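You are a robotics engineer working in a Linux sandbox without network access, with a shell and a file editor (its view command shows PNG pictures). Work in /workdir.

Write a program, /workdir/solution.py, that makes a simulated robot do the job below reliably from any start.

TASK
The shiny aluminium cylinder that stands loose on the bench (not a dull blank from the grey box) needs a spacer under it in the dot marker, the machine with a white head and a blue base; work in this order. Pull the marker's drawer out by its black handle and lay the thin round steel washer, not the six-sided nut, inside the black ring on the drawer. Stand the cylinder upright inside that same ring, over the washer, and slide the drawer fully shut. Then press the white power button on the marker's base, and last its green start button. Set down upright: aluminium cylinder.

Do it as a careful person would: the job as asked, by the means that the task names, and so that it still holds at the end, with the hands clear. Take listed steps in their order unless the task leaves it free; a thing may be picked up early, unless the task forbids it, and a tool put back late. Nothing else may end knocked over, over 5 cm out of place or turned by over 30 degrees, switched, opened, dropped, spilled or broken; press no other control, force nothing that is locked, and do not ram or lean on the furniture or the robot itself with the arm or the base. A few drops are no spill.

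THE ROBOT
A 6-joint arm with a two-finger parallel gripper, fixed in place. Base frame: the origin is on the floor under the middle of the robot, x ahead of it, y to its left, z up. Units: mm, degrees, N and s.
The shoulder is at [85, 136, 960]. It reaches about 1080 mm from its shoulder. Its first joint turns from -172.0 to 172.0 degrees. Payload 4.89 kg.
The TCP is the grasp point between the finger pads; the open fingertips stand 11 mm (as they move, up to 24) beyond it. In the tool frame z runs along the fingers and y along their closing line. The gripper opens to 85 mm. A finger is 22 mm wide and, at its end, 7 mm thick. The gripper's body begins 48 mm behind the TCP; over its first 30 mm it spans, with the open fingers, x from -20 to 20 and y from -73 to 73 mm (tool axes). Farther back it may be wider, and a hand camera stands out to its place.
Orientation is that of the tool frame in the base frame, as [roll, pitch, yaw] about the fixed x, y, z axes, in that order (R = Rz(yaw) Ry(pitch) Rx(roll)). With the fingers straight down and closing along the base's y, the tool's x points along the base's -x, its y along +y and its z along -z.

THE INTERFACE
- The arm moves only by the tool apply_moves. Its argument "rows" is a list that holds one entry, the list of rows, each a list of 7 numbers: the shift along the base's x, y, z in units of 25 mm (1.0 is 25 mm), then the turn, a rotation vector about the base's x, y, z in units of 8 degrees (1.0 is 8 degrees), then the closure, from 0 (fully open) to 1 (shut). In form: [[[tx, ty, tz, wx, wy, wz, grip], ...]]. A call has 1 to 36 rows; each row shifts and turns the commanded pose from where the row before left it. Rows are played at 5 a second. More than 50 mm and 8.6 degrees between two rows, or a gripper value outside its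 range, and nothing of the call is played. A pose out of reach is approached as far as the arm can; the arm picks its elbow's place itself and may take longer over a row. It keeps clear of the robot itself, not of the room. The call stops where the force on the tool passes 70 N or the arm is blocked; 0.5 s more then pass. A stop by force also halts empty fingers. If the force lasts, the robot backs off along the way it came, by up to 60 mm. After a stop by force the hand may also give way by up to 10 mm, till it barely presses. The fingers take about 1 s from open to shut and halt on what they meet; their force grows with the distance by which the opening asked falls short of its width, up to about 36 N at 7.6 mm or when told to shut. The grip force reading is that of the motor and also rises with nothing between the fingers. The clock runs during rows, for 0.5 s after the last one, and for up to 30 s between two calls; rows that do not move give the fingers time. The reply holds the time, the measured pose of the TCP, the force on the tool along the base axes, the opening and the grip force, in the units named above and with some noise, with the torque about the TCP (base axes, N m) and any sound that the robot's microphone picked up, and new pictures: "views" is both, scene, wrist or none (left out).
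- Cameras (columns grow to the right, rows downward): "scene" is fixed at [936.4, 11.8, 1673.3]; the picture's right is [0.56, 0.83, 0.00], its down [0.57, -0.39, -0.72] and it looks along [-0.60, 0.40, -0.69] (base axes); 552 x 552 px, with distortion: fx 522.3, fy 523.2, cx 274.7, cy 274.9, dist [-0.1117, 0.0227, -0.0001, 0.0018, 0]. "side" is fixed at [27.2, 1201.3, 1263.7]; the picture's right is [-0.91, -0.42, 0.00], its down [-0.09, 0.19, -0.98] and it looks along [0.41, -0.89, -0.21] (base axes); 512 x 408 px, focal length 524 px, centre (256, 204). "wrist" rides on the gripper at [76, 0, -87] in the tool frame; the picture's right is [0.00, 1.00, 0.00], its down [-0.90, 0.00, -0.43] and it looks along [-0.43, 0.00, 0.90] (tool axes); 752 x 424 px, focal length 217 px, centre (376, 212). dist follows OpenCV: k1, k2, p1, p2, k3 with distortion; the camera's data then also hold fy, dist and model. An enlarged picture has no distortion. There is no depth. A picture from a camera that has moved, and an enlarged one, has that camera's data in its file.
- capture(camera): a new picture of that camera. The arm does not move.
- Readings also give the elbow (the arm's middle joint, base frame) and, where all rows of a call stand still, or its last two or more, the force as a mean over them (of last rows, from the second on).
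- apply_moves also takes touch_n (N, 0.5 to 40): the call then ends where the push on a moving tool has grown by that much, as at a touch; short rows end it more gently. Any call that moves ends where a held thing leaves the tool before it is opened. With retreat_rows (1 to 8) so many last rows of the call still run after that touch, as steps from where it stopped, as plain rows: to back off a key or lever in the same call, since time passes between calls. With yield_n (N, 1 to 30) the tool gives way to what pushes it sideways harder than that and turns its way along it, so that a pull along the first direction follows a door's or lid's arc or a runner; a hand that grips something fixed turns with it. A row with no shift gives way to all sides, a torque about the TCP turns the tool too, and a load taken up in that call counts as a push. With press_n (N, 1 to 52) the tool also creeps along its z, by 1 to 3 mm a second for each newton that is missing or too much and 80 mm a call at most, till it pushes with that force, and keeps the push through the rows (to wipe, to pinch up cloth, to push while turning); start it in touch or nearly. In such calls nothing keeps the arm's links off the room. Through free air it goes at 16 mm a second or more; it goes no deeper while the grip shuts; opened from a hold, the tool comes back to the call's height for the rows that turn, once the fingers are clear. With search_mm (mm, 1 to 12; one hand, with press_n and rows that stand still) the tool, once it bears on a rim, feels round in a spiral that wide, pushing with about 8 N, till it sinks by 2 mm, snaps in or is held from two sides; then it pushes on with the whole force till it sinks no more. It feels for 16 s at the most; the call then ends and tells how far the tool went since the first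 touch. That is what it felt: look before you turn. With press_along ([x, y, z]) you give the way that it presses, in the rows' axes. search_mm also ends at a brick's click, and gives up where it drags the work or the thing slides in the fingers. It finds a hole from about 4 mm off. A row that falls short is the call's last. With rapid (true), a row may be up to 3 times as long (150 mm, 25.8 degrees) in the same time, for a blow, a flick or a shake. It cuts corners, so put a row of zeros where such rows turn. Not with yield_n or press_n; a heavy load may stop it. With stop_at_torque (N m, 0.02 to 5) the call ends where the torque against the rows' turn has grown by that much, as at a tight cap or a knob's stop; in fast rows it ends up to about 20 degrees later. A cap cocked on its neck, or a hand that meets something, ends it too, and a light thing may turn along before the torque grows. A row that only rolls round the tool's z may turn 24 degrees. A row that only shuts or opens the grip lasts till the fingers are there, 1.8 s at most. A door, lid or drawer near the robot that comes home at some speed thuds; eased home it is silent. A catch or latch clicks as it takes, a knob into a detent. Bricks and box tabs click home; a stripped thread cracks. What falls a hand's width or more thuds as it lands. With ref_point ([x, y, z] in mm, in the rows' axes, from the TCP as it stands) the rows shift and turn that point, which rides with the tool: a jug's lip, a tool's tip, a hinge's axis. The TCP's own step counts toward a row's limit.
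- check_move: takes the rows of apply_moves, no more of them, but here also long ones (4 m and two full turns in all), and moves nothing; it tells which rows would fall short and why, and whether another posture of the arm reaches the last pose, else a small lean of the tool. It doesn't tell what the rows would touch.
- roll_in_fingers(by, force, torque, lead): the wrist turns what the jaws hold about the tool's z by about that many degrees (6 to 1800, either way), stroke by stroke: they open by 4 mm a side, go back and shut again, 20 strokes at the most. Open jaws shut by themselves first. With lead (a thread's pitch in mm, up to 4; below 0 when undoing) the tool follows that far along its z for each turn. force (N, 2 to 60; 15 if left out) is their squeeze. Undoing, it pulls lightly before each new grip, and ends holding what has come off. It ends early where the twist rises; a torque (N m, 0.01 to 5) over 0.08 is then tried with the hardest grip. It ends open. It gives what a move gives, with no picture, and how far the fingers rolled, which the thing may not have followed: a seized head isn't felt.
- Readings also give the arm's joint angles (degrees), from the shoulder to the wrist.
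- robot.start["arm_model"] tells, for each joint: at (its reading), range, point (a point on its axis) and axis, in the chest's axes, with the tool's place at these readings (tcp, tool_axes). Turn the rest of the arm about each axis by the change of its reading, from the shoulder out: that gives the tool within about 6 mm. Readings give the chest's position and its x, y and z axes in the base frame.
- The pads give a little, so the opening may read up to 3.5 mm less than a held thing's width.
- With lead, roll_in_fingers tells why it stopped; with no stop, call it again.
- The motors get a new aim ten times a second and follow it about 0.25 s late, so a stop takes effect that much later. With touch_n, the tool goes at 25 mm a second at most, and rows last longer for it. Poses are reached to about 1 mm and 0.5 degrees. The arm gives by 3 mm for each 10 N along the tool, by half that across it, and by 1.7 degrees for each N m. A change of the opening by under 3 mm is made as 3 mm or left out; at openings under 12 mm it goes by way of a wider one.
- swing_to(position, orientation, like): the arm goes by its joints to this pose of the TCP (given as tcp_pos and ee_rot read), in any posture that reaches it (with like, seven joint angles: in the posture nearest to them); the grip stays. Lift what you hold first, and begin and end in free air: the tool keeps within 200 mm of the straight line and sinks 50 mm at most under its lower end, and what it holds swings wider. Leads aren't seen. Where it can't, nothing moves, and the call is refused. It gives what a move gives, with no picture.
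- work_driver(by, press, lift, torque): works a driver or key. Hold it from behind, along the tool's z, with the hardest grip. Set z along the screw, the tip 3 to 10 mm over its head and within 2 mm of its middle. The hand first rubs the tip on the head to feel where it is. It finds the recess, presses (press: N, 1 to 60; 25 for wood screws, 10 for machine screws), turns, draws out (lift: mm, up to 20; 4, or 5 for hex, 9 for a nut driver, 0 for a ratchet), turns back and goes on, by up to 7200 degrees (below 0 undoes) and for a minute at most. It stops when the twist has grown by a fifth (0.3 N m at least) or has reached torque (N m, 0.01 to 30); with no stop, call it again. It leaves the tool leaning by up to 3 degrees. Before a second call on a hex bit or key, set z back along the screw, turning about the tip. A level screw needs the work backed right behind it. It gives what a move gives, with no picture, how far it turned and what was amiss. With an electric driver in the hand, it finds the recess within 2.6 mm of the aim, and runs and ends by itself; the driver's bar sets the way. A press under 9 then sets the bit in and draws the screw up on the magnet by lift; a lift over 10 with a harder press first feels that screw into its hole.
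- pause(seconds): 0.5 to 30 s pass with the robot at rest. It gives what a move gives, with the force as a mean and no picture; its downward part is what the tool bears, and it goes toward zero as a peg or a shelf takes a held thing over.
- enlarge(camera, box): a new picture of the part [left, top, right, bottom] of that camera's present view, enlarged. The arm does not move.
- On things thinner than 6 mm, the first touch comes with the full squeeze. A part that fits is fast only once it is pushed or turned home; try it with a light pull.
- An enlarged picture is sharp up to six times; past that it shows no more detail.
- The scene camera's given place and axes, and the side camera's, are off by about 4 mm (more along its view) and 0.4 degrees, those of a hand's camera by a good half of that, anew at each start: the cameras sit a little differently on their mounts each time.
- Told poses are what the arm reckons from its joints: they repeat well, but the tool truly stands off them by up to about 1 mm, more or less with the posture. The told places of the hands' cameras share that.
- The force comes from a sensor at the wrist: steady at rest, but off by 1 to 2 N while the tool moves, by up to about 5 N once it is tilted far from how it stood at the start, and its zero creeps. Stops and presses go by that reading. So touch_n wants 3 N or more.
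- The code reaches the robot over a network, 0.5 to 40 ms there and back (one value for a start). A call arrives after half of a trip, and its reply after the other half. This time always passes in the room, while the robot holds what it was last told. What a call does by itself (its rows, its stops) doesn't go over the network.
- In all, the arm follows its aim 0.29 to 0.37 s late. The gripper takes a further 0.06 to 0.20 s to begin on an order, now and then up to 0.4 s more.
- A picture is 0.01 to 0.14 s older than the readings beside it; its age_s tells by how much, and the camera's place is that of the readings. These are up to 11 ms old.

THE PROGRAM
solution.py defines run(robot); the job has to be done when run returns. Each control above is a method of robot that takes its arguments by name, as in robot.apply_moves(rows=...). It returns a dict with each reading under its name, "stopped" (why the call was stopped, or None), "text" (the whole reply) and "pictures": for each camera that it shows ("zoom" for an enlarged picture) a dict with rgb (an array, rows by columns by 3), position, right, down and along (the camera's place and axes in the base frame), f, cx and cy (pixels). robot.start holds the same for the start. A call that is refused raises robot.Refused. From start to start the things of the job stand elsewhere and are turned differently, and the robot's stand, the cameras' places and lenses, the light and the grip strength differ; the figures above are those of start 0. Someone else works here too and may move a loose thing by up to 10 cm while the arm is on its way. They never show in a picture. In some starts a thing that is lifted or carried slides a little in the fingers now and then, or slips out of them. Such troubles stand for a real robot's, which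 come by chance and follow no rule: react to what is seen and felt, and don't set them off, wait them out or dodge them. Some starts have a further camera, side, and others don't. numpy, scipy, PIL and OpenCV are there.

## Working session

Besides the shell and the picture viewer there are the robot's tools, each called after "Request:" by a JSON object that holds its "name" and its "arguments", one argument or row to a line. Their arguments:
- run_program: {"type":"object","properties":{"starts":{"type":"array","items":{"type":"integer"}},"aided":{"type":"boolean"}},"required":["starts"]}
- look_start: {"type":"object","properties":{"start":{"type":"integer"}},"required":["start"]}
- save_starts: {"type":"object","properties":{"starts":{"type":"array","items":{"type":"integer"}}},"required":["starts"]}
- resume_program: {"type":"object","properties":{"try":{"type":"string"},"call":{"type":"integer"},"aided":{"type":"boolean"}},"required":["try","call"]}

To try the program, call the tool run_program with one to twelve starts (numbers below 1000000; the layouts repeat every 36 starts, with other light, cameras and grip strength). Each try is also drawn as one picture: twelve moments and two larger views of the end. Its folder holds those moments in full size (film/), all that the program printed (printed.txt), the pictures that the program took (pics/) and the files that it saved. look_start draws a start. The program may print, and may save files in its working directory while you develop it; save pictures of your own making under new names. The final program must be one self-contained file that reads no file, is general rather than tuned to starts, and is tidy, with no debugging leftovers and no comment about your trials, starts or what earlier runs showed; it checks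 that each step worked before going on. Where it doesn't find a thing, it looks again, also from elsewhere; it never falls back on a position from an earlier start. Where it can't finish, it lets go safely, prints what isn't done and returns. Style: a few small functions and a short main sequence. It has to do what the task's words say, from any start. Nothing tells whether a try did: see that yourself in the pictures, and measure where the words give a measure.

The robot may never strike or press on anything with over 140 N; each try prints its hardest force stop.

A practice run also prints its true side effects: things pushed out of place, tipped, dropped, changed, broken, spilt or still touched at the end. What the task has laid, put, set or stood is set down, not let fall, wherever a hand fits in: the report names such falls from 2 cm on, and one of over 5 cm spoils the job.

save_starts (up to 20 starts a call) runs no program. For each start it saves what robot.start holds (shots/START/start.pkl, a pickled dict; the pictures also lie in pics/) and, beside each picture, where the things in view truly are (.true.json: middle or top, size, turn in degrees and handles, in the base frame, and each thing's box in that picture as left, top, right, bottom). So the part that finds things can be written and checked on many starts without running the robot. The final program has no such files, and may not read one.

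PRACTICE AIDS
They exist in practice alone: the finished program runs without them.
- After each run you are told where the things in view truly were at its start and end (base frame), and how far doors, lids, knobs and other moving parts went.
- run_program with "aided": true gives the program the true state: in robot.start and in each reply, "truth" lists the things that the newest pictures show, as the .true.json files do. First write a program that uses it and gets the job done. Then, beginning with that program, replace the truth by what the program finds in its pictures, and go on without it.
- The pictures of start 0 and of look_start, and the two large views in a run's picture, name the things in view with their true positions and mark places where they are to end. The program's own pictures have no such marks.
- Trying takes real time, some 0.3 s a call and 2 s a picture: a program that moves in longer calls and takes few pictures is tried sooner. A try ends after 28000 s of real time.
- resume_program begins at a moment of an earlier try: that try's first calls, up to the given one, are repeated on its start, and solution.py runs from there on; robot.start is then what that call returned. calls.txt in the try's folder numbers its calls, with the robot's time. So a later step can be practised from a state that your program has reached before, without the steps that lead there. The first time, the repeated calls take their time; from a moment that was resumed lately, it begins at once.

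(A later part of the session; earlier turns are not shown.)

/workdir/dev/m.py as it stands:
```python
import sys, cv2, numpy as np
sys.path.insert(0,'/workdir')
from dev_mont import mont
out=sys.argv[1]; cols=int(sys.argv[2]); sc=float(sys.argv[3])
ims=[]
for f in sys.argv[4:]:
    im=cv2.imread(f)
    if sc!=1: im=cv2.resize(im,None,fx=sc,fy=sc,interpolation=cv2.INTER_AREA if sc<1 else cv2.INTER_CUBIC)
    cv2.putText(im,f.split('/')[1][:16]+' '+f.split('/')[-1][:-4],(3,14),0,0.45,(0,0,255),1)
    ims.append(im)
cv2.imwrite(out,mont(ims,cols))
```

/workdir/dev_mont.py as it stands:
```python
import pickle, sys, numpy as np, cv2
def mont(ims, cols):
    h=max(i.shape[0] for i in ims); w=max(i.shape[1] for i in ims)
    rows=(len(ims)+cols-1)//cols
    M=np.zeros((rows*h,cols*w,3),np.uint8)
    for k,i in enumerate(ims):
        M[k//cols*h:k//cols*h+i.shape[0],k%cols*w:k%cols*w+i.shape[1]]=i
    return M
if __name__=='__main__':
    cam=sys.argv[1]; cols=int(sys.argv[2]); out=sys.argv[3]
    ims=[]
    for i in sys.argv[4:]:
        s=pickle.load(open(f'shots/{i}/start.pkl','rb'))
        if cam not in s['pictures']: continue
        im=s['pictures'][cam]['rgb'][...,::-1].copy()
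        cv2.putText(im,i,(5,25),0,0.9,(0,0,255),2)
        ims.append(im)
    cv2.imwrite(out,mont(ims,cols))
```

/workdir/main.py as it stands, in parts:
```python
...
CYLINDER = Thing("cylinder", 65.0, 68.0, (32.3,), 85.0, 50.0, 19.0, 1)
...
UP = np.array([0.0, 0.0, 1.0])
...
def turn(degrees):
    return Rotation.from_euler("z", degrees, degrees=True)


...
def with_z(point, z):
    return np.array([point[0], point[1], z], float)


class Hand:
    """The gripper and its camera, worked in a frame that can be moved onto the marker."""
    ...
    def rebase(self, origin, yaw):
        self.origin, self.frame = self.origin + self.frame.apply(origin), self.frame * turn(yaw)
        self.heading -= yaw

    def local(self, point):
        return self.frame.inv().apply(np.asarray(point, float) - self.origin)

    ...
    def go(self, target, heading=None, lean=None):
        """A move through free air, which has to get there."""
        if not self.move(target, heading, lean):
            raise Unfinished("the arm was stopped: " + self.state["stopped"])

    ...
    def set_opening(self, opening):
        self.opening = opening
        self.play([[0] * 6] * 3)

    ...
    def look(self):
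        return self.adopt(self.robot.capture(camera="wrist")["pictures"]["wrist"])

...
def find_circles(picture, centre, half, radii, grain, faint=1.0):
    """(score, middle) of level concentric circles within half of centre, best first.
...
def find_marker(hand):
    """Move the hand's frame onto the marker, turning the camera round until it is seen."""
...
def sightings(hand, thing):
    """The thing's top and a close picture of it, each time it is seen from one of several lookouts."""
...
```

```bash
cd /workdir && cat runs/010_start3/log.txt
```

```text
18.0 yaw 41>43 z 923.7 924.6 op 23.2 gf 20 Fz 2.8  | z-23.4  | z-23.5  | z-23.9  | z-23.2  | z-23.5 
 0.0 yaw 43>44 z 923.7 924.6 op 23.2 gf 35 Fz 3.2  | z-23.4  | z-23.3  | z-23.1  | z-22.9  | z-23.8 
21.5 yaw 44>44 z 923.7 924.8 op 23.2 gf 21 Fz 3.0  | z-23.0  | z-23.7  | z-23.3  | z-23.5  | z-23.3 
18.0 yaw 42>42 z 923.6 924.6 op 23.2 gf 18 Fz 3.1  | z-23.3  | z-23.5  | z-23.7  | z-23.1  | z-23.4 
 0.0 yaw 43>43 z 923.7 924.6 op 23.2 gf 35 Fz 3.3  | z-23.9  | z-22.8  | z-23.1  | z-22.7  | z-23.4 
21.5 yaw 43>44 z 923.7 924.4 op 23.2 gf 20 Fz 3.2  | z-23.2  | z-23.3  | z-23.7  | z-23.3  | z-23.0 
18.0 yaw 41>42 z 923.5 924.7 op 23.6 gf 18 Fz 2.8  | z-23.3  | z-23.4  | z-23.0  | z-23.6  | z-24.0 
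 0.0 yaw 43>43 z 923.5 924.5 op 23.2 gf 35 Fz 2.9  | z-23.3  | z-23.3  | z-23.1  | z-22.8  | z-23.5 
21.5 yaw 44>44 z 923.6 924.7 op 23.2 gf 20 Fz 3.1  | z-23.2  | z-22.8  | z-23.6  | z-22.7  | z-23.2 
18.0 yaw 41>42 z 923.6 924.6 op 23.6 gf 18 Fz 2.6  | z-23.4  | z-23.8  | z-23.4  | z-22.9  | z-23.1 
 0.0 yaw 43>44 z 923.7 924.5 op 23.2 gf 34 Fz 2.7  | z-23.5  | z-23.2  | z-23.6  | z-23.1  | z-23.4 
21.5 yaw 44>45 z 923.6 924.7 op 23.2 gf 20 Fz 2.9  | z-23.0  | z-23.6  | z-23.1  | z-23.8  | z-23.5 
18.0 yaw 42>43 z 923.5 924.8 op 23.2 gf 18 Fz 3.2  | z-23.5  | z-23.9  | z-23.5  | z-23.3  | z-23.4 
 0.0 yaw 43>44 z 923.7 924.7 op 23.2 gf 35 Fz 3.1  | z-23.4  | z-23.1  | z-23.5  | z-23.1  | z-23.1 
21.5 yaw 44>44 z 923.5 924.6 op 23.2 gf 20 Fz 3.2  | z-23.3  | z-23.5  | z-23.8  | z-23.6  | z-23.0 
18.0 yaw 42>42 z 923.6 924.6 op 23.2 gf 18 Fz 2.9  | z-23.1  | z-23.1  | z-22.9  | z-23.2  | z-23.3 
 0.0 yaw 43>43 z 923.7 924.6 op 23.2 gf 34 Fz 3.1  | z-23.7  | z-23.4  | z-22.8  | z-23.8  | z-23.4 
21.5 yaw 43>44 z 923.6 924.5 op 23.2 gf 20 Fz 2.7  | z-23.6  | z-23.4  | z-23.4  | z-23.5  | z-23.5 
18.0 yaw 41>42 z 923.6 924.6 op 23.6 gf 17 Fz 3.0  | z-41.8 DROP
 0.0 yaw 47>36 z 923.6 926.8 op 0.0 gf 25 Fz 8.8  | z-42.7 DROP
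21.5 yaw 36>36 z 923.6 925.0 op 23.6 gf 19 Fz 3.4  | z-41.3 DROP
18.0 yaw 35>35 z 923.7 924.8 op 24.0 gf 20 Fz 3.3  | z-41.7 DROP
 0.0 yaw 36>36 z 923.4 924.8 op 23.6 gf 35 Fz 3.3  | z-23.4  | z-23.7  | z-23.9  | z-23.6  | z-24.0 
21.5 yaw 36>37 z 923.6 924.8 op 23.6 gf 20 Fz 3.7  | z-41.6 DROP
18.0 yaw 35>35 z 923.5 924.8 op 24.0 gf 20 Fz 3.7  | z-41.9 DROP
 0.0 yaw 36>36 z 923.7 924.8 op 23.6 gf 35 Fz 3.8  | z-24.1  | z-23.4  | z-23.5  | z-24.2  | z-23.6 
21.5 yaw 37>37 z 923.6 924.8 op 23.6 gf 20 Fz 3.2  | z-23.4  | z-23.3  | z-23.6  | z-22.9  | z-23.9 
18.0 yaw 35>35 z 923.6 924.9 op 24.0 gf 20 Fz 3.4  | z-41.4 DROP
 0.0 yaw 36>36 z 923.4 924.8 op 23.6 gf 35 Fz 3.3  | z-23.1  | z-23.3  | z-23.8  | z-23.3  | z-24.0 
21.5 yaw 36>36 z 923.6 924.7 op 23.6 gf 20 Fz 3.4  | z-23.1  | z-23.3  | z-22.9  | z-23.3  | z-23.0 
18.0 yaw 35>35 z 923.5 924.5 op 24.0 gf 21 Fz 2.7  | z-22.8  | z-23.0  | z-22.7  | z-23.1  | z-22.9 
 0.0 yaw 35>36 z 923.6 924.9 op 23.6 gf 35 Fz 3.5  | z-23.4  | z-24.1  | z-23.5  | z-23.2  | z-23.6 
21.5 yaw 36>37 z 923.5 924.6 op 23.6 gf 20 Fz 3.1  | z-23.4  | z-23.6  | z-23.4  | z-23.8  | z-23.5 
18.0 yaw 34>34 z 923.4 924.9 op 24.0 gf 20 Fz 3.1  | z-41.7 DROP
 0.0 yaw 35>36 z 923.6 924.7 op 23.6 gf 35 Fz 3.8  | z-23.5  | z-24.0  | z-23.4  | z-23.7  | z-23.7 
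21.5 yaw 36>36 z 923.7 924.5 op 23.6 gf 20 Fz 3.3  | z-23.3  | z-23.6  | z-23.2  | z-23.6  | z-23.4 
18.0 yaw 34>34 z 923.6 925.0 op 24.0 gf 20 Fz 3.5  | z-41.5 DROP
 0.0 yaw 35>35 z 923.6 924.9 op 23.6 gf 35 Fz 3.9  | z-23.3  | z-24.1  | z-23.7  | z-24.2  | z-24.2 
21.5 yaw 36>36 z 923.6 924.7 op 23.6 gf 20 Fz 3.3  | z-23.2  | z-23.4  | z-23.4  | z-23.2  | z-23.2 
18.0 yaw 34>34 z 923.5 924.6 op 24.0 gf 20 Fz 3.1  | z-23.5  | z-23.0  | z-23.5  | z-23.9  | z-23.0 
 0.0 yaw 36>36 z 923.6 924.7 op 23.6 gf 35 Fz 3.6  | z-23.4  | z-23.9  | z-23.4  | z-23.2  | z-23.8 
21.5 yaw 36>37 z 923.8 924.7 op 23.6 gf 19 Fz 3.5  | z-41.3 DROP
```

```bash
cd /workdir && cat > dev/exp_grip.py <<'EOF'
import numpy as np
def run(robot):
    log = open("log.txt", "w")
    st = [robot.start]
    op = [36.0]
    def play(rows, **k):
        st[0] = robot.apply_moves(rows=[[[float(v) for v in [*r, 1 - op[0] / 85]] for r in rows]], **k); return st[0]
    def pos(): return np.array(st[0]["tcp_pos"], float)
    def rows(t, step=20, yaw=0, frm=None):
        d = np.array(t) - (pos() if frm is None else frm); n = int(max(np.linalg.norm(d) / step, abs(yaw) / 8) + 1)
        return [[*d / n / 25, 0, 0, yaw / 8 / n]] * n + [[0] * 6]
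    def move(t, step=20, yaw=0, **k): return play(rows(t, step, yaw), **k)
    def true(): return [t for t in st[0]["truth"] if t["name"] == "washer"][0]
    def washer(): return np.array(true()["centre"], float)
    def rel(): return (true()["yaw"] - st[0]["ee_rot"][2]) % 22.5
    play([[0] * 6], views="wrist")
    home = washer(); yaw0 = st[0]["ee_rot"][2]
    for rep in range(3):
      for want in (11.25, 9, 7, 4, 13.5, 16):
        for name, closes in (("full", [0]), ("two", [21, 0]), ("three", [22, 18, 14])):
            w = washer(); op[0] = 36
            goal = yaw0 + ((true()["yaw"] - want - yaw0) + 11.25) % 22.5 - 11.25
            move([w[0], w[1], 900 + 22.6 + 8], yaw=(goal - st[0]["ee_rot"][2] + 180) % 360 - 180)
            move([w[0], w[1], 900 + 22.6 - 6], step=1.5, touch_n=4)
            y0 = rel(); ops = []
            for c in closes:
                op[0] = c
                r = play([[0] * 6] * 3); ops.append(r["opening"])
                if r["opening"] < 22.5: break
            p2 = pos()
            out = [name, "yaw %2.0f>%2.0f" % (y0, rel()), "op", ops, "gf %.0f" % r["grip_force"], "POP" if r["opening"] < 22.5 else ""]
            p2[:2] = home[:2]
            for d in ([0, 0, 20], [-60, 20, 20], [-60, 20, 60], [0, 0, 20]):
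                if st[0]["opening"] < 22.5: break
                r = move(p2 + d)
                out += ["|", "DROP" if r["stopped"] else ""]
            print(*out, file=log, flush=True)
            if st[0]["opening"] > 22.5: move(p2 + [0, 0, 0.5])
            op[0] = 36; play([[0] * 6] * 3)
            move([*pos()[:2], 935])
EOF
cp dev/exp_grip.py solution.py
```

```text
(no output)
```

Request:
{"name": "resume_program", "arguments": {
  "try": "007_start3",
  "call": 38,
  "aided": true
}}

```text
start 3: the program ran to its end; ended at 730 s after 451 calls; force stops 1, the hardest at 70 N; side effects: none; picture: runs/011_start3/film.png
truly, at the start (base frame, mm): marker drawer middle [636.0, 594.0, 939.0], slid to 0.0 (shut 0.0, open 160.0); washer middle [645.0, 233.0, 901.0], turned 89.0 degrees; marker nest top [672.0, 629.0, 944.0], turned 45.0 degrees; turned aluminium part middle [411.0, 558.0, 934.0], turned 41.0 degrees; marker power button middle [506.0, 619.0, 935.0], slid to -0.0 (shut 0.0, open 4.0); marker start button middle [661.0, 463.0, 935.0], slid to -0.0 (shut 0.0, open 4.0)
truly, at the end (base frame, mm): marker drawer middle [523.0, 481.0, 939.0], slid to 160.0 (shut 0.0, open 160.0); washer middle [703.0, 181.0, 901.0], turned 2.0 degrees; marker nest top [559.0, 516.0, 944.0], turned 45.0 degrees; turned aluminium part middle [411.0, 558.0, 934.0], turned 41.0 degrees; marker power button middle [506.0, 619.0, 935.0], slid to -0.0 (shut 0.0, open 4.0); marker start button middle [661.0, 463.0, 935.0], slid to -0.0 (shut 0.0, open 4.0); bench scale tare button middle [805.0, 148.0, 919.0], slid to -0.0 (shut 0.0, open 2.0); bench scale middle [827.0, 247.0, 909.0], turned -45.0 degrees; nut middle [714.0,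 418.0, 904.0], turned 45.0 degrees; left side bench drawer middle [723.0, 375.0, 777.0], slid to 0.0 (shut 0.0, open 425.0); sponge middle [948.0, 0.0, 916.0]; sanding block middle [1082.0, 106.0, 915.0], turned 125.0 degrees; raw aluminium blank middle [996.0, 466.0, 938.0], turned 169.0 degrees; raw aluminium blank middle [1064.0, 399.0, 938.0], turned 107.0 degrees
truly, parts that move: marker drawer slides from 0 (shut) to 160 (open) mm: 0 at the start, 0 to 160 on the way, 160 at the end; marker power button slides from 0 (shut) to 4 (open) mm: -0 at the start, -0 to -0 on the way, -0 at the end; marker start button slides from 0 (shut) to 4 (open) mm: -0 at the start, -0 to -0 on the way, -0 at the end; bench scale tare button slides from 0 (shut) to 2 (open) mm: -0 at the start, -0 to -0 on the way, -0 at the end; left side bench drawer slides from 0 (shut) to 425 (open) mm: 0 at the start, 0 to 0 on the way, 0 at the end
```

```bash
cd /workdir && sort -s -k1,1 runs/011_start3/log.txt
```

```text
full yaw 12>12 op [24.0] gf 35  |  |  |  | 
full yaw  9> 9 op [23.6] gf 35  |  |  |  | DROP
full yaw  7> 7 op [24.0] gf 35  |  |  |  | 
full yaw  4> 4 op [24.0] gf 34  |  |  |  | 
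full yaw 13>14 op [23.6] gf 35  |  |  |  | 
full yaw 16>17 op [24.0] gf 35  |  |  |  | 
full yaw 11>11 op [23.6] gf 34  |  |  |  | 
full yaw  9> 9 op [23.2] gf 35  |  |  |  | 
full yaw  7> 7 op [23.2] gf 35  |  |  |  | 
full yaw  4> 4 op [24.0] gf 35  |  |  |  | 
full yaw 13>12 op [23.6] gf 35  | DROP
full yaw 16>15 op [23.6] gf 35  |  |  |  | DROP
full yaw 11>10 op [23.2] gf 35  |  |  |  | 
full yaw  9> 6 op [0.0] gf 25 POP
full yaw  7> 5 op [0.0] gf 24 POP
full yaw  4> 4 op [0.0] gf 26 POP
full yaw 13>10 op [0.0] gf 25 POP
full yaw 16>13 op [0.0] gf 25 POP
three yaw 11>10 op [24.0, 24.0, 24.0] gf 33  |  | DROP
three yaw  9> 9 op [24.0, 24.0, 24.0] gf 34  |  | DROP
three yaw  7> 7 op [24.0, 24.0, 24.0] gf 33  |  | DROP
three yaw  4> 4 op [24.0, 24.0, 24.0] gf 33  |  | DROP
three yaw 13>12 op [23.6, 23.6, 23.6] gf 33  | DROP
three yaw 16>15 op [23.6, 23.6, 23.6] gf 33  |  | DROP
three yaw 11>11 op [23.6, 23.6, 23.6] gf 34  |  |  |  | 
three yaw  9> 8 op [23.2, 23.2, 23.2] gf 34  |  |  |  | 
three yaw  7> 7 op [23.6, 23.6, 23.6] gf 33  |  |  |  | 
three yaw  4> 4 op [24.0, 24.0, 24.0] gf 33  |  |  |  | 
three yaw 13>12 op [23.6, 23.6, 23.6] gf 33  | DROP
three yaw 16>16 op [24.0, 24.0, 24.0] gf 33  |  | DROP
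three yaw 11>11 op [23.6, 23.6, 23.6] gf 34  |  |  |  | 
three yaw  9> 8 op [19.6] gf 4 POP
three yaw  7> 6 op [19.2] gf 3 POP
three yaw  4> 3 op [19.6] gf 4 POP
three yaw 14>12 op [22.8, 18.0] gf 0 POP
three yaw 16>18 op [19.6] gf 4 POP
two yaw 11>12 op [24.0, 0.0] gf 25 POP
two yaw  9> 9 op [24.0, 24.0] gf 33  |  | DROP
two yaw  7> 7 op [24.0, 24.0] gf 33  |  | DROP
two yaw  4> 4 op [24.0, 24.0] gf 33  |  |  | DROP
two yaw 14>15 op [23.6, 23.6] gf 33  |  |  |  | 
two yaw 16>15 op [23.6, 23.6] gf 33  |  | DROP
two yaw 11>11 op [23.6, 23.6] gf 33  |  |  |  | 
two yaw  9> 8 op [23.2, 23.2] gf 34  |  |  |  | 
two yaw  7> 7 op [23.6, 23.6] gf 33  |  |  |  | 
two yaw  4> 4 op [24.0, 24.0] gf 33  |  |  |  | 
two yaw 13>12 op [23.6, 23.6] gf 32  | DROP
two yaw 16>16 op [24.0, 24.0] gf 33  |  | DROP
two yaw 11>11 op [23.6, 23.6] gf 33  |  |  |  | 
two yaw  9> 8 op [20.8] gf 0 POP
two yaw  7> 3 op [21.1] gf 0 POP
two yaw  4> 2 op [21.1] gf 1 POP
two yaw 14>14 op [18.8] gf 3 POP
two yaw 16>17 op [18.4] gf 3 POP
```

```bash
cd /workdir && cat > dev/exp_grip.py <<'EOF'
import numpy as np
from scipy.spatial.transform import Rotation as R
PLAN = [(want, name, close, touch, dx) for rep in range(2) for want in (0, 3, -3, 6, -6, 9, -9, 14) for name, close, touch, dx in (("full", 0, 4, 0), ("low", 19, 4, 0), ("fullpress", 0, 18, 0), ("fulloff", 0, 4, 5))]
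def run(robot):
    log = open("log.txt", "w")
    st = [robot.start]
    op = [36.0]
    yaw0 = st[0]["ee_rot"][2]; yaw = [yaw0]
    def play(rows, **k):
        st[0] = robot.apply_moves(rows=[[[float(v) for v in [*r, 1 - op[0] / 85]] for r in rows]], **k); return st[0]
    def pos(): return np.array(st[0]["tcp_pos"], float)
    def move(t, step=20, **k):
        w = (R.from_euler("xyz", [180, 0, yaw[0]], degrees=True) * R.from_euler("xyz", st[0]["ee_rot"], degrees=True).inv()).as_rotvec(degrees=True)
        d = np.array(t) - pos(); n = int(max(np.linalg.norm(d) / step, np.linalg.norm(w) / 8) + 1)
        return play([[*d / n / 25, *w / 8 / n]] * n + [[0] * 6], **k)
    def true(): return [t for t in st[0]["truth"] if t["name"] == "washer"][0]
    def washer(): return np.array(true()["centre"], float)
    def rel(): return (true()["yaw"] - st[0]["ee_rot"][2]) % 30 - 15
    play([[0] * 6], views="wrist")
    home = washer()
    for want, name, close, touch, dx in PLAN:
        w = washer(); op[0] = 36
        yaw[0] = yaw0 + ((true()["yaw"] - 15 - want - yaw0) + 15) % 30 - 15
        w = w + dx * R.from_euler("z", yaw[0], degrees=True).apply([1, 0, 0])
        move([w[0], w[1], 900 + 22.6 + 8])
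        move([w[0], w[1], 900 + 22.6 - 8], step=1.5, touch_n=touch)
        y0 = rel(); rot = st[0]["ee_rot"]
        op[0] = close
        r = play([[0] * 6] * 3)
        p2 = pos()
        out = [name, "yaw %3.0f>%3.0f" % (y0, rel()), "op", r["opening"], "gf %.0f" % r["grip_force"], "Fz", r["force"][2], "rot %.1f %.1f" % (rot[0] % 360 - 180, rot[1]), "POP" if r["opening"] < 22.5 else ""]
        p2[:2] = home[:2]
        for d in ([0, 0, 20], [-60, 20, 20], [-60, 20, 60], [0, 0, 20]):
            if st[0]["opening"] < 22.5: break
            r = move(p2 + d)
            out += ["|", "DROP" if r["stopped"] else ""]
        print(*out, file=log, flush=True)
        if st[0]["opening"] > 22.5: move([*p2[:2], 925.5])
        op[0] = 36; play([[0] * 6] * 3)
        move([*pos()[:2], 935])
EOF
cp dev/exp_grip.py solution.py; python -c "import mujoco" 2>&1 | tail -1
```

```text
(no output)
```

Request:
{"name": "resume_program", "arguments": {
  "try": "007_start3",
  "call": 38,
  "aided": true
}}

```text
start 3: the program ran to its end; ended at 873 s after 538 calls; force stops 0; side effects: washer was let fall 5 cm into its place; picture: runs/012_start3/film.png
truly, at the start (base frame, mm): marker drawer middle [636.0, 594.0, 939.0], slid to 0.0 (shut 0.0, open 160.0); washer middle [645.0, 233.0, 901.0], turned 89.0 degrees; marker nest top [672.0, 629.0, 944.0], turned 45.0 degrees; turned aluminium part middle [411.0, 558.0, 934.0], turned 41.0 degrees; marker power button middle [506.0, 619.0, 935.0], slid to -0.0 (shut 0.0, open 4.0); marker start button middle [661.0, 463.0, 935.0], slid to -0.0 (shut 0.0, open 4.0)
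truly, at the end (base frame, mm): marker drawer middle [523.0, 481.0, 939.0], slid to 160.0 (shut 0.0, open 160.0); washer middle [615.0, 252.0, 901.0], turned 115.0 degrees; marker nest top [559.0, 516.0, 944.0], turned 45.0 degrees; turned aluminium part middle [411.0, 558.0, 934.0], turned 41.0 degrees; marker power button middle [506.0, 619.0, 935.0], slid to -0.0 (shut 0.0, open 4.0); marker start button middle [661.0, 463.0, 935.0], slid to -0.0 (shut 0.0, open 4.0); nut middle [714.0, 418.0, 904.0], turned 45.0 degrees; left side bench drawer middle [723.0, 375.0, 777.0], slid to 0.0 (shut 0.0, open 425.0); bench scale middle [827.0, 247.0, 909.0], turned -45.0 degrees; bench scale tare button middle [806.0, 148.0, 919.0], slid to -0.0 (shut 0.0, open 2.0); sponge middle [948.0, 0.0, 916.0]
truly, parts that move: marker drawer slides from 0 (shut) to 160 (open) mm: 0 at the start, 0 to 160 on the way, 160 at the end; marker power button slides from 0 (shut) to 4 (open) mm: -0 at the start, -0 to -0 on the way, -0 at the end; marker start button slides from 0 (shut) to 4 (open) mm: -0 at the start, -0 to -0 on the way, -0 at the end; bench scale tare button slides from 0 (shut) to 2 (open) mm: -0 at the start, -0 to -0 on the way, -0 at the end; left side bench drawer slides from 0 (shut) to 425 (open) mm: 0 at the start, 0 to 0 on the way, 0 at the end
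```

```bash
cd /workdir && sort -s -k1,1 runs/012_start3/log.txt
```

```text
full yaw  -0> -9 op 0.0 gf 25 Fz 1.4 rot -0.1 0.3 POP
full yaw   3>  2 op 23.2 gf 35 Fz 3.1 rot 0.0 0.2  |  |  |  | 
full yaw  -3> -2 op 23.2 gf 35 Fz 2.9 rot 0.0 -0.2  |  |  |  | 
full yaw   6>  5 op 23.6 gf 35 Fz 3.7 rot -0.1 0.0  | DROP
full yaw  -6> -5 op 23.6 gf 34 Fz 3.0 rot -0.1 0.0  | DROP
full yaw   9>  8 op 23.6 gf 35 Fz 3.6 rot 0.0 0.3  |  |  |  | DROP
full yaw  -9> -8 op 23.6 gf 35 Fz 3.4 rot 0.1 -0.2  |  |  | DROP
full yaw  14> 14 op 24.0 gf 35 Fz 3.0 rot 0.1 -0.1  |  |  |  | 
full yaw   0>  0 op 23.2 gf 35 Fz 3.0 rot -0.2 -0.1  |  |  |  | 
full yaw   3>  2 op 23.2 gf 35 Fz 3.1 rot 0.0 0.0  |  | DROP
full yaw  -3> -2 op 23.2 gf 34 Fz 3.1 rot 0.1 0.1  |  | DROP
full yaw   6>  3 op 0.0 gf 25 Fz 1.6 rot -0.3 0.2 POP
full yaw  -6> -5 op 23.6 gf 35 Fz 3.7 rot 0.0 0.0  | DROP
full yaw   9>  9 op 23.6 gf 34 Fz 3.4 rot -0.2 0.0  |  |  |  | 
full yaw  -9> -9 op 23.6 gf 35 Fz 3.6 rot 0.1 0.0  |  |  |  | 
full yaw  14> 14 op 24.0 gf 35 Fz 3.1 rot 0.2 -0.1  |  |  |  | 
fulloff yaw   0>  0 op 23.2 gf 35 Fz 3.1 rot 0.0 0.2  |  |  |  | 
fulloff yaw   3>  2 op 23.2 gf 35 Fz 2.9 rot 0.0 0.1  |  |  |  | 
fulloff yaw  -3> -3 op 23.6 gf 35 Fz 2.8 rot 0.1 0.1  |  |  |  | 
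fulloff yaw   6>  5 op 23.6 gf 34 Fz 3.7 rot 0.1 0.1  | DROP
fulloff yaw  -6> -5 op 23.6 gf 35 Fz 3.3 rot -0.1 -0.2  | DROP
fulloff yaw   9>  9 op 23.6 gf 35 Fz 3.4 rot 0.0 -0.3  |  | DROP
fulloff yaw  -9> -9 op 23.6 gf 35 Fz 3.9 rot 0.0 -0.1  |  |  |  | 
fulloff yaw  14>-15 op 0.0 gf 24 Fz 8.2 rot -0.2 -0.1 POP
fulloff yaw   0>  0 op 23.2 gf 34 Fz 3.0 rot 0.1 -0.2  |  |  |  | 
fulloff yaw   3>  3 op 23.2 gf 35 Fz 3.4 rot 0.1 0.2  |  |  |  | 
fulloff yaw  -3> -8 op 0.0 gf 25 Fz 1.3 rot 0.3 0.2 POP
fulloff yaw   6>  3 op 0.0 gf 28 Fz 1.7 rot 0.0 0.0 POP
fulloff yaw  -6> -5 op 23.6 gf 35 Fz 3.3 rot 0.1 0.0  | DROP
fulloff yaw   9>  8 op 23.6 gf 34 Fz 3.4 rot 0.1 0.0  |  | DROP
fulloff yaw  -9> -8 op 23.6 gf 35 Fz 3.8 rot 0.1 0.0  |  |  |  | 
fulloff yaw  14> 14 op 24.0 gf 35 Fz 2.9 rot -0.2 0.1  |  | DROP
fullpress yaw  -0> -0 op 23.2 gf 35 Fz 4.2 rot 0.1 0.2  |  |  |  | 
fullpress yaw   3>  2 op 23.2 gf 34 Fz 3.1 rot 0.1 0.1  |  |  |  | 
fullpress yaw  -3> -2 op 23.2 gf 35 Fz 5.2 rot 0.1 0.1  |  |  |  | 
fullpress yaw   6>  5 op 23.6 gf 35 Fz 5.5 rot 0.0 0.1  | DROP
fullpress yaw  -6> -6 op 23.6 gf 35 Fz 5.3 rot 0.1 0.1  |  | DROP
fullpress yaw   9>  9 op 23.6 gf 35 Fz 5.2 rot 0.0 0.0  |  |  | DROP
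fullpress yaw  -9> -8 op 23.6 gf 35 Fz 5.0 rot 0.1 0.0  |  |  |  | 
fullpress yaw  14> 13 op 24.0 gf 34 Fz 19.9 rot 0.0 0.2  | DROP
fullpress yaw   0>  0 op 23.2 gf 35 Fz 3.6 rot 0.1 0.1  |  |  |  | 
fullpress yaw   3>  2 op 23.2 gf 35 Fz 4.0 rot 0.1 0.1  |  |  |  | 
fullpress yaw  -3> -2 op 23.2 gf 35 Fz 5.8 rot 0.1 0.1  |  |  |  | 
fullpress yaw   6>  6 op 23.6 gf 35 Fz 5.3 rot 0.0 -0.1  | DROP
fullpress yaw  -6> -5 op 23.6 gf 35 Fz 5.2 rot -0.2 0.1  | DROP
fullpress yaw   9>  8 op 23.6 gf 35 Fz 5.6 rot 0.2 -0.1  |  |  | DROP
fullpress yaw  -9> -8 op 23.6 gf 35 Fz 5.3 rot 0.2 0.0  |  |  |  | 
fullpress yaw  14> 14 op 24.0 gf 34 Fz 20.1 rot -0.1 0.0  |  |  |  | 
low yaw   0>  0 op 23.2 gf 21 Fz 3.2 rot -0.1 -0.2  |  |  |  | 
low yaw   3>  2 op 23.2 gf 20 Fz 3.1 rot 0.3 0.0  |  |  |  | 
low yaw  -3> -2 op 23.2 gf 20 Fz 3.2 rot 0.0 -0.2  |  |  |  | 
low yaw   6>  5 op 23.6 gf 21 Fz 3.1 rot 0.1 0.0  |  |  |  | 
low yaw  -6> -6 op 23.6 gf 20 Fz 3.2 rot 0.0 0.1  |  |  |  | 
low yaw   9>  8 op 23.6 gf 20 Fz 2.7 rot 0.0 -0.1  |  |  |  | 
low yaw  -9> -8 op 23.6 gf 20 Fz 3.7 rot -0.1 0.2  | DROP
low yaw  14> 14 op 24.0 gf 20 Fz 3.6 rot -0.1 0.1  |  |  |  | 
low yaw   0>  0 op 23.2 gf 21 Fz 2.8 rot 0.1 -0.1  |  |  |  | 
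low yaw   3>  3 op 23.6 gf 20 Fz 2.8 rot 0.0 0.0  |  |  |  | 
low yaw  -3> -3 op 23.2 gf 20 Fz 2.9 rot 0.1 0.1  |  |  |  | 
low yaw   6>  5 op 18.4 gf 5 Fz 7.6 rot -0.1 -0.2 POP
low yaw  -6> -6 op 23.6 gf 20 Fz 3.3 rot 0.1 0.0  |  |  |  | 
low yaw   9>  9 op 23.6 gf 20 Fz 2.7 rot 0.0 0.0  |  |  |  | 
low yaw  -9> -8 op 23.6 gf 20 Fz 2.9 rot 0.1 0.0  | DROP
low yaw  14> 14 op 24.0 gf 20 Fz 2.6 rot -0.1 0.1  |  |  |  | 
```

```bash
cd /workdir && cat > dev/fit1.py <<'EOF'
import sys, glob, pickle, numpy as np, cv2
sys.path.insert(0, "/workdir")
import main as M
from PIL import Image
np.set_printoptions(precision=1, suppress=True, linewidth=200)
def load(p):
    d = pickle.load(open(p, "rb")); run, n = p.rsplit("/", 1); 
    return d, run, int(n[:3])
import re
def pics(run):
    out = {}
    pk = sorted(glob.glob(run + "/*.pkl")); im = sorted(f for f in glob.glob(run + "/pics/*.png") if not f.split("/")[-1].startswith("000"))
    assert len(pk) == len(im), (run, len(pk), len(im))
    for p, i in zip(pk, im):
        d = pickle.load(open(p, "rb")); d["rgb"] = np.array(Image.open(i).convert("RGB")); d["file"] = i; yield d
if __name__ == "__main__":
  for run in sorted(glob.glob("runs/00[57]_*")):
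    for d in pics(run):
        if "held_top" in d["who"]:
            t = d["truth"]["turned aluminium part"]["local"] + [0, 0, 34]
            row = []
            for r in (30.5, 31, 31.5, 32.3):
                fits = [f[0] for z in np.arange(5, 28, 0.5) if (f := M.find_circles(d, d["tcp"] + z * M.UP, 12, [r], 0.6))]
                s, p = max(fits, key=lambda f: f[0]); row.append("%.2f %s" % (s, M.turn(-d["heading"]).apply(p - t)))
            print(run[5:], "h%d l%d" % (d["heading"], d["lean"]), *row, sep=" | ")
EOF
python dev/fit1.py; python dev/m.py view/a.png 2 1 $(python -c "
import sys,glob; sys.path.insert(0,'dev')
from fit1 import *
print(*[d['file'] for r in ('runs/007_start2','runs/005_start14') for d in pics(r) if 'held_top' in d['who']])")
```

```text
005_start0 | h0 l0 | 0.84 [ 0.7 -0.9  1.4] | 0.84 [ 1.9 -0.9  0.4] | 0.84 [ 3.1 -0.9 -0.6] | 0.84 [ 4.8 -1.  -2.1]
005_start0 | h0 l0 | 0.88 [-0.2 -0.2  2.1] | 0.88 [ 1.  -0.2  1.1] | 0.87 [ 2.2 -0.2  0.1] | 0.87 [ 4.5 -0.2 -1.9]
005_start14 | h-60 l20 | 0.76 [-1.4 -0.3  2.4] | 0.76 [ 0.1 -0.3  1.9] | 0.76 [ 1.5 -0.3  1.4] | 0.76 [ 4.4 -0.2  0.4]
005_start14 | h0 l20 | 0.70 [-1.1 -0.9  1.6] | 0.70 [ 0.4 -0.9  1.1] | 0.69 [ 1.8 -0.9  0.6] | 0.70 [ 4.7 -0.8 -0.4]
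005_start18 | h0 l0 | 0.87 [-0.   1.   1.5] | 0.87 [1.2 0.9 0.5] | 0.87 [ 2.3  0.9 -0.5] | 0.87 [ 4.5  0.9 -2.5]
005_start18 | h0 l0 | 0.90 [0.6 1.5 1.7] | 0.90 [1.7 1.5 0.7] | 0.90 [ 2.9  1.5 -0.3] | 0.90 [ 5.1  1.4 -2.3]
005_start6 | h-75 l0 | 0.73 [1.4 0.4 3. ] | 0.73 [2.5 0.4 2. ] | 0.73 [3.5 0.4 1. ] | 0.73 [ 5.7  0.4 -1. ]
005_start6 | h0 l0 | 0.88 [-0.4 -0.8  2.9] | 0.88 [ 0.7 -0.8  1.9] | 0.88 [ 2.2 -0.8  0.4] | 0.89 [ 3.9 -0.8 -1.1]
007_start10 | h0 l0 | 0.86 [ 1.  -1.4  1.3] | 0.87 [ 2.1 -1.4  0.3] | 0.87 [ 3.3 -1.4 -0.7] | 0.87 [ 5.  -1.4 -2.2]
007_start10 | h0 l0 | 0.88 [-0.2 -1.4  1.8] | 0.88 [ 1.  -1.4  0.8] | 0.88 [ 2.6 -1.4 -0.7] | 0.88 [ 4.4 -1.4 -2.2]
007_start11 | h0 l0 | 0.86 [ 0.9 -0.6  1.8] | 0.86 [ 2.1 -0.5  0.8] | 0.86 [ 3.2 -0.5 -0.2] | 0.86 [ 5.3 -0.4 -2.2]
007_start11 | h0 l0 | 0.87 [-0.  -1.   1.6] | 0.87 [ 1.1 -1.   0.6] | 0.87 [ 2.2 -1.  -0.4] | 0.87 [ 4.3 -0.9 -2.4]
007_start2 | h0 l0 | 0.89 [ 0.3 -0.9  1.7] | 0.89 [ 1.5 -0.9  0.7] | 0.89 [ 2.7 -0.9 -0.3] | 0.89 [ 4.5 -0.9 -1.8]
007_start2 | h0 l0 | 0.90 [-0.1 -1.3  1.8] | 0.90 [ 1.  -1.3  0.8] | 0.90 [ 2.2 -1.3 -0.2] | 0.90 [ 3.9 -1.3 -1.7]
007_start3 | h0 l0 | 0.85 [-0.   1.4  3.1] | 0.85 [1.1 1.5 2.1] | 0.85 [2.7 1.5 0.6] | 0.85 [ 4.8  1.5 -1.4]
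007_start3 | h0 l0 | 0.88 [-0.4  1.4  3.7] | 0.88 [0.7 1.4 2.7] | 0.88 [2.3 1.4 1.2] | 0.88 [ 4.   1.5 -0.3]
007_start4 | h0 l0 | 0.88 [ 0.2 -0.9  2.2] | 0.88 [ 1.3 -0.9  1.2] | 0.88 [ 2.8 -0.9 -0.3] | 0.89 [ 4.9 -0.9 -2.3]
007_start4 | h0 l0 | 0.89 [-0.3 -0.8  3.3] | 0.88 [ 1.2 -0.8  1.8] | 0.89 [ 2.3 -0.8  0.8] | 0.89 [ 4.4 -0.7 -1.2]
007_start5 | h0 l0 | 0.88 [ 0.8 -0.7  1.8] | 0.87 [ 1.9 -0.7  0.8] | 0.88 [ 3.5 -0.7 -0.7] | 0.88 [ 5.1 -0.6 -2.2]
007_start5 | h0 l0 | 0.88 [-0.  -0.8  1.8] | 0.89 [ 1.1 -0.8  0.8] | 0.89 [ 2.2 -0.8 -0.2] | 0.89 [ 3.9 -0.7 -1.7]
007_start7 | h-60 l0 | 0.68 [-0.3  0.7  2.6] | 0.68 [0.9 0.7 1.6] | 0.68 [2.  0.7 0.6] | 0.69 [ 4.3  0.7 -1.4]
007_start7 | h0 l0 | 0.89 [-0.   0.1  2.7] | 0.89 [1.1 0.1 1.7] | 0.89 [2.8 0.1 0.2] | 0.89 [ 4.5  0.2 -1.3]
007_start8 | h0 l0 | 0.90 [-0.  -0.1  1.7] | 0.89 [ 1.5 -0.1  0.2] | 0.90 [ 2.7 -0.1 -0.8] | 0.90 [ 4.4 -0.1 -2.3]
007_start8 | h0 l0 | 0.88 [-0.1 -0.8  2.4] | 0.89 [ 1.  -0.8  1.4] | 0.89 [ 2.1 -0.8  0.4] | 0.89 [ 4.3 -0.8 -1.6]
007_start9 | h0 l0 | 0.83 [ 0.9 -1.5  2.7] | 0.83 [ 2.  -1.5  1.7] | 0.83 [ 3.2 -1.5  0.7] | 0.83 [ 5.4 -1.5 -1.3]
007_start9 | h0 l0 | 0.88 [ 0.1 -1.6  3. ] | 0.88 [ 1.8 -1.6  1.5] | 0.88 [ 2.9 -1.7  0.5] | 0.88 [ 4.6 -1.7 -1. ]
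```

View /workdir/view/a.png

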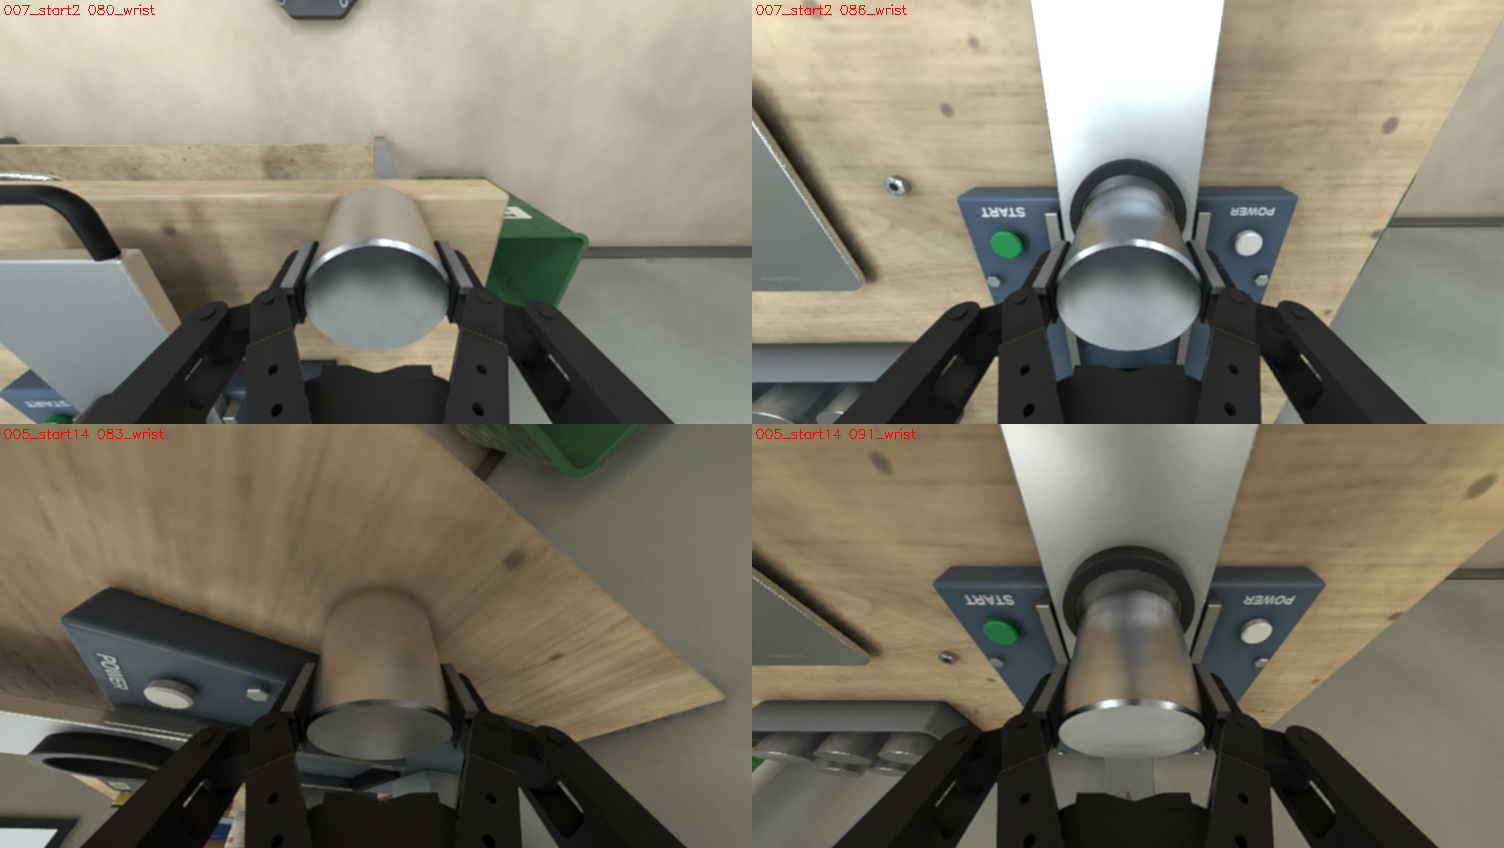

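```bash
cd /workdir && cat > dev/exp_slide.py <<'EOF'

def run(robot):
    hand = Hand(robot)
    find_marker(hand)
    hand.rebase([0, 0, 0], 0)
    def true(): 
        t = [t for t in hand.state["truth"] if t["name"] == "turned aluminium part"][0]
        return hand.local(t["centre"]), t.get("tilt")
    top, pic = next(sightings(hand, CYLINDER))
    hand.go(hand.pos); c, _ = true()
    hand.go(with_z(c, 70)); hand.look(); hand.go(hand.pos); c, _ = true()
    hand.go(with_z(c, 70)); hand.move(c + 15 * UP, step=10, touch_n=7); hand.set_opening(50)
    p = hand.pos; t0 = hand.state["t"]; out = []
    a = with_z(p, p[2] + 22); b = np.array([-228, 150, a[2]])
    for k in range(20):
        hand.move([a, b, b + 46 * UP, b][k % 4], step=20)
        c, tilt = true(); r = c - hand.pos
        if not out or np.abs(r - out[-1][1]).max() > 2 or abs(tilt - out[-1][2]) > 1: out.append((hand.state["t"] - t0, r, tilt, hand.state["opening"]))
        if hand.state["stopped"]: out.append((hand.state["stopped"][:60], c, tilt, hand.state.get("heard"))); break
    np.set_printoptions(precision=1, suppress=True)
    for o in out: print(*o)
EOF
cat main.py dev/exp_slide.py > solution.py
```

```text
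(no output)
```

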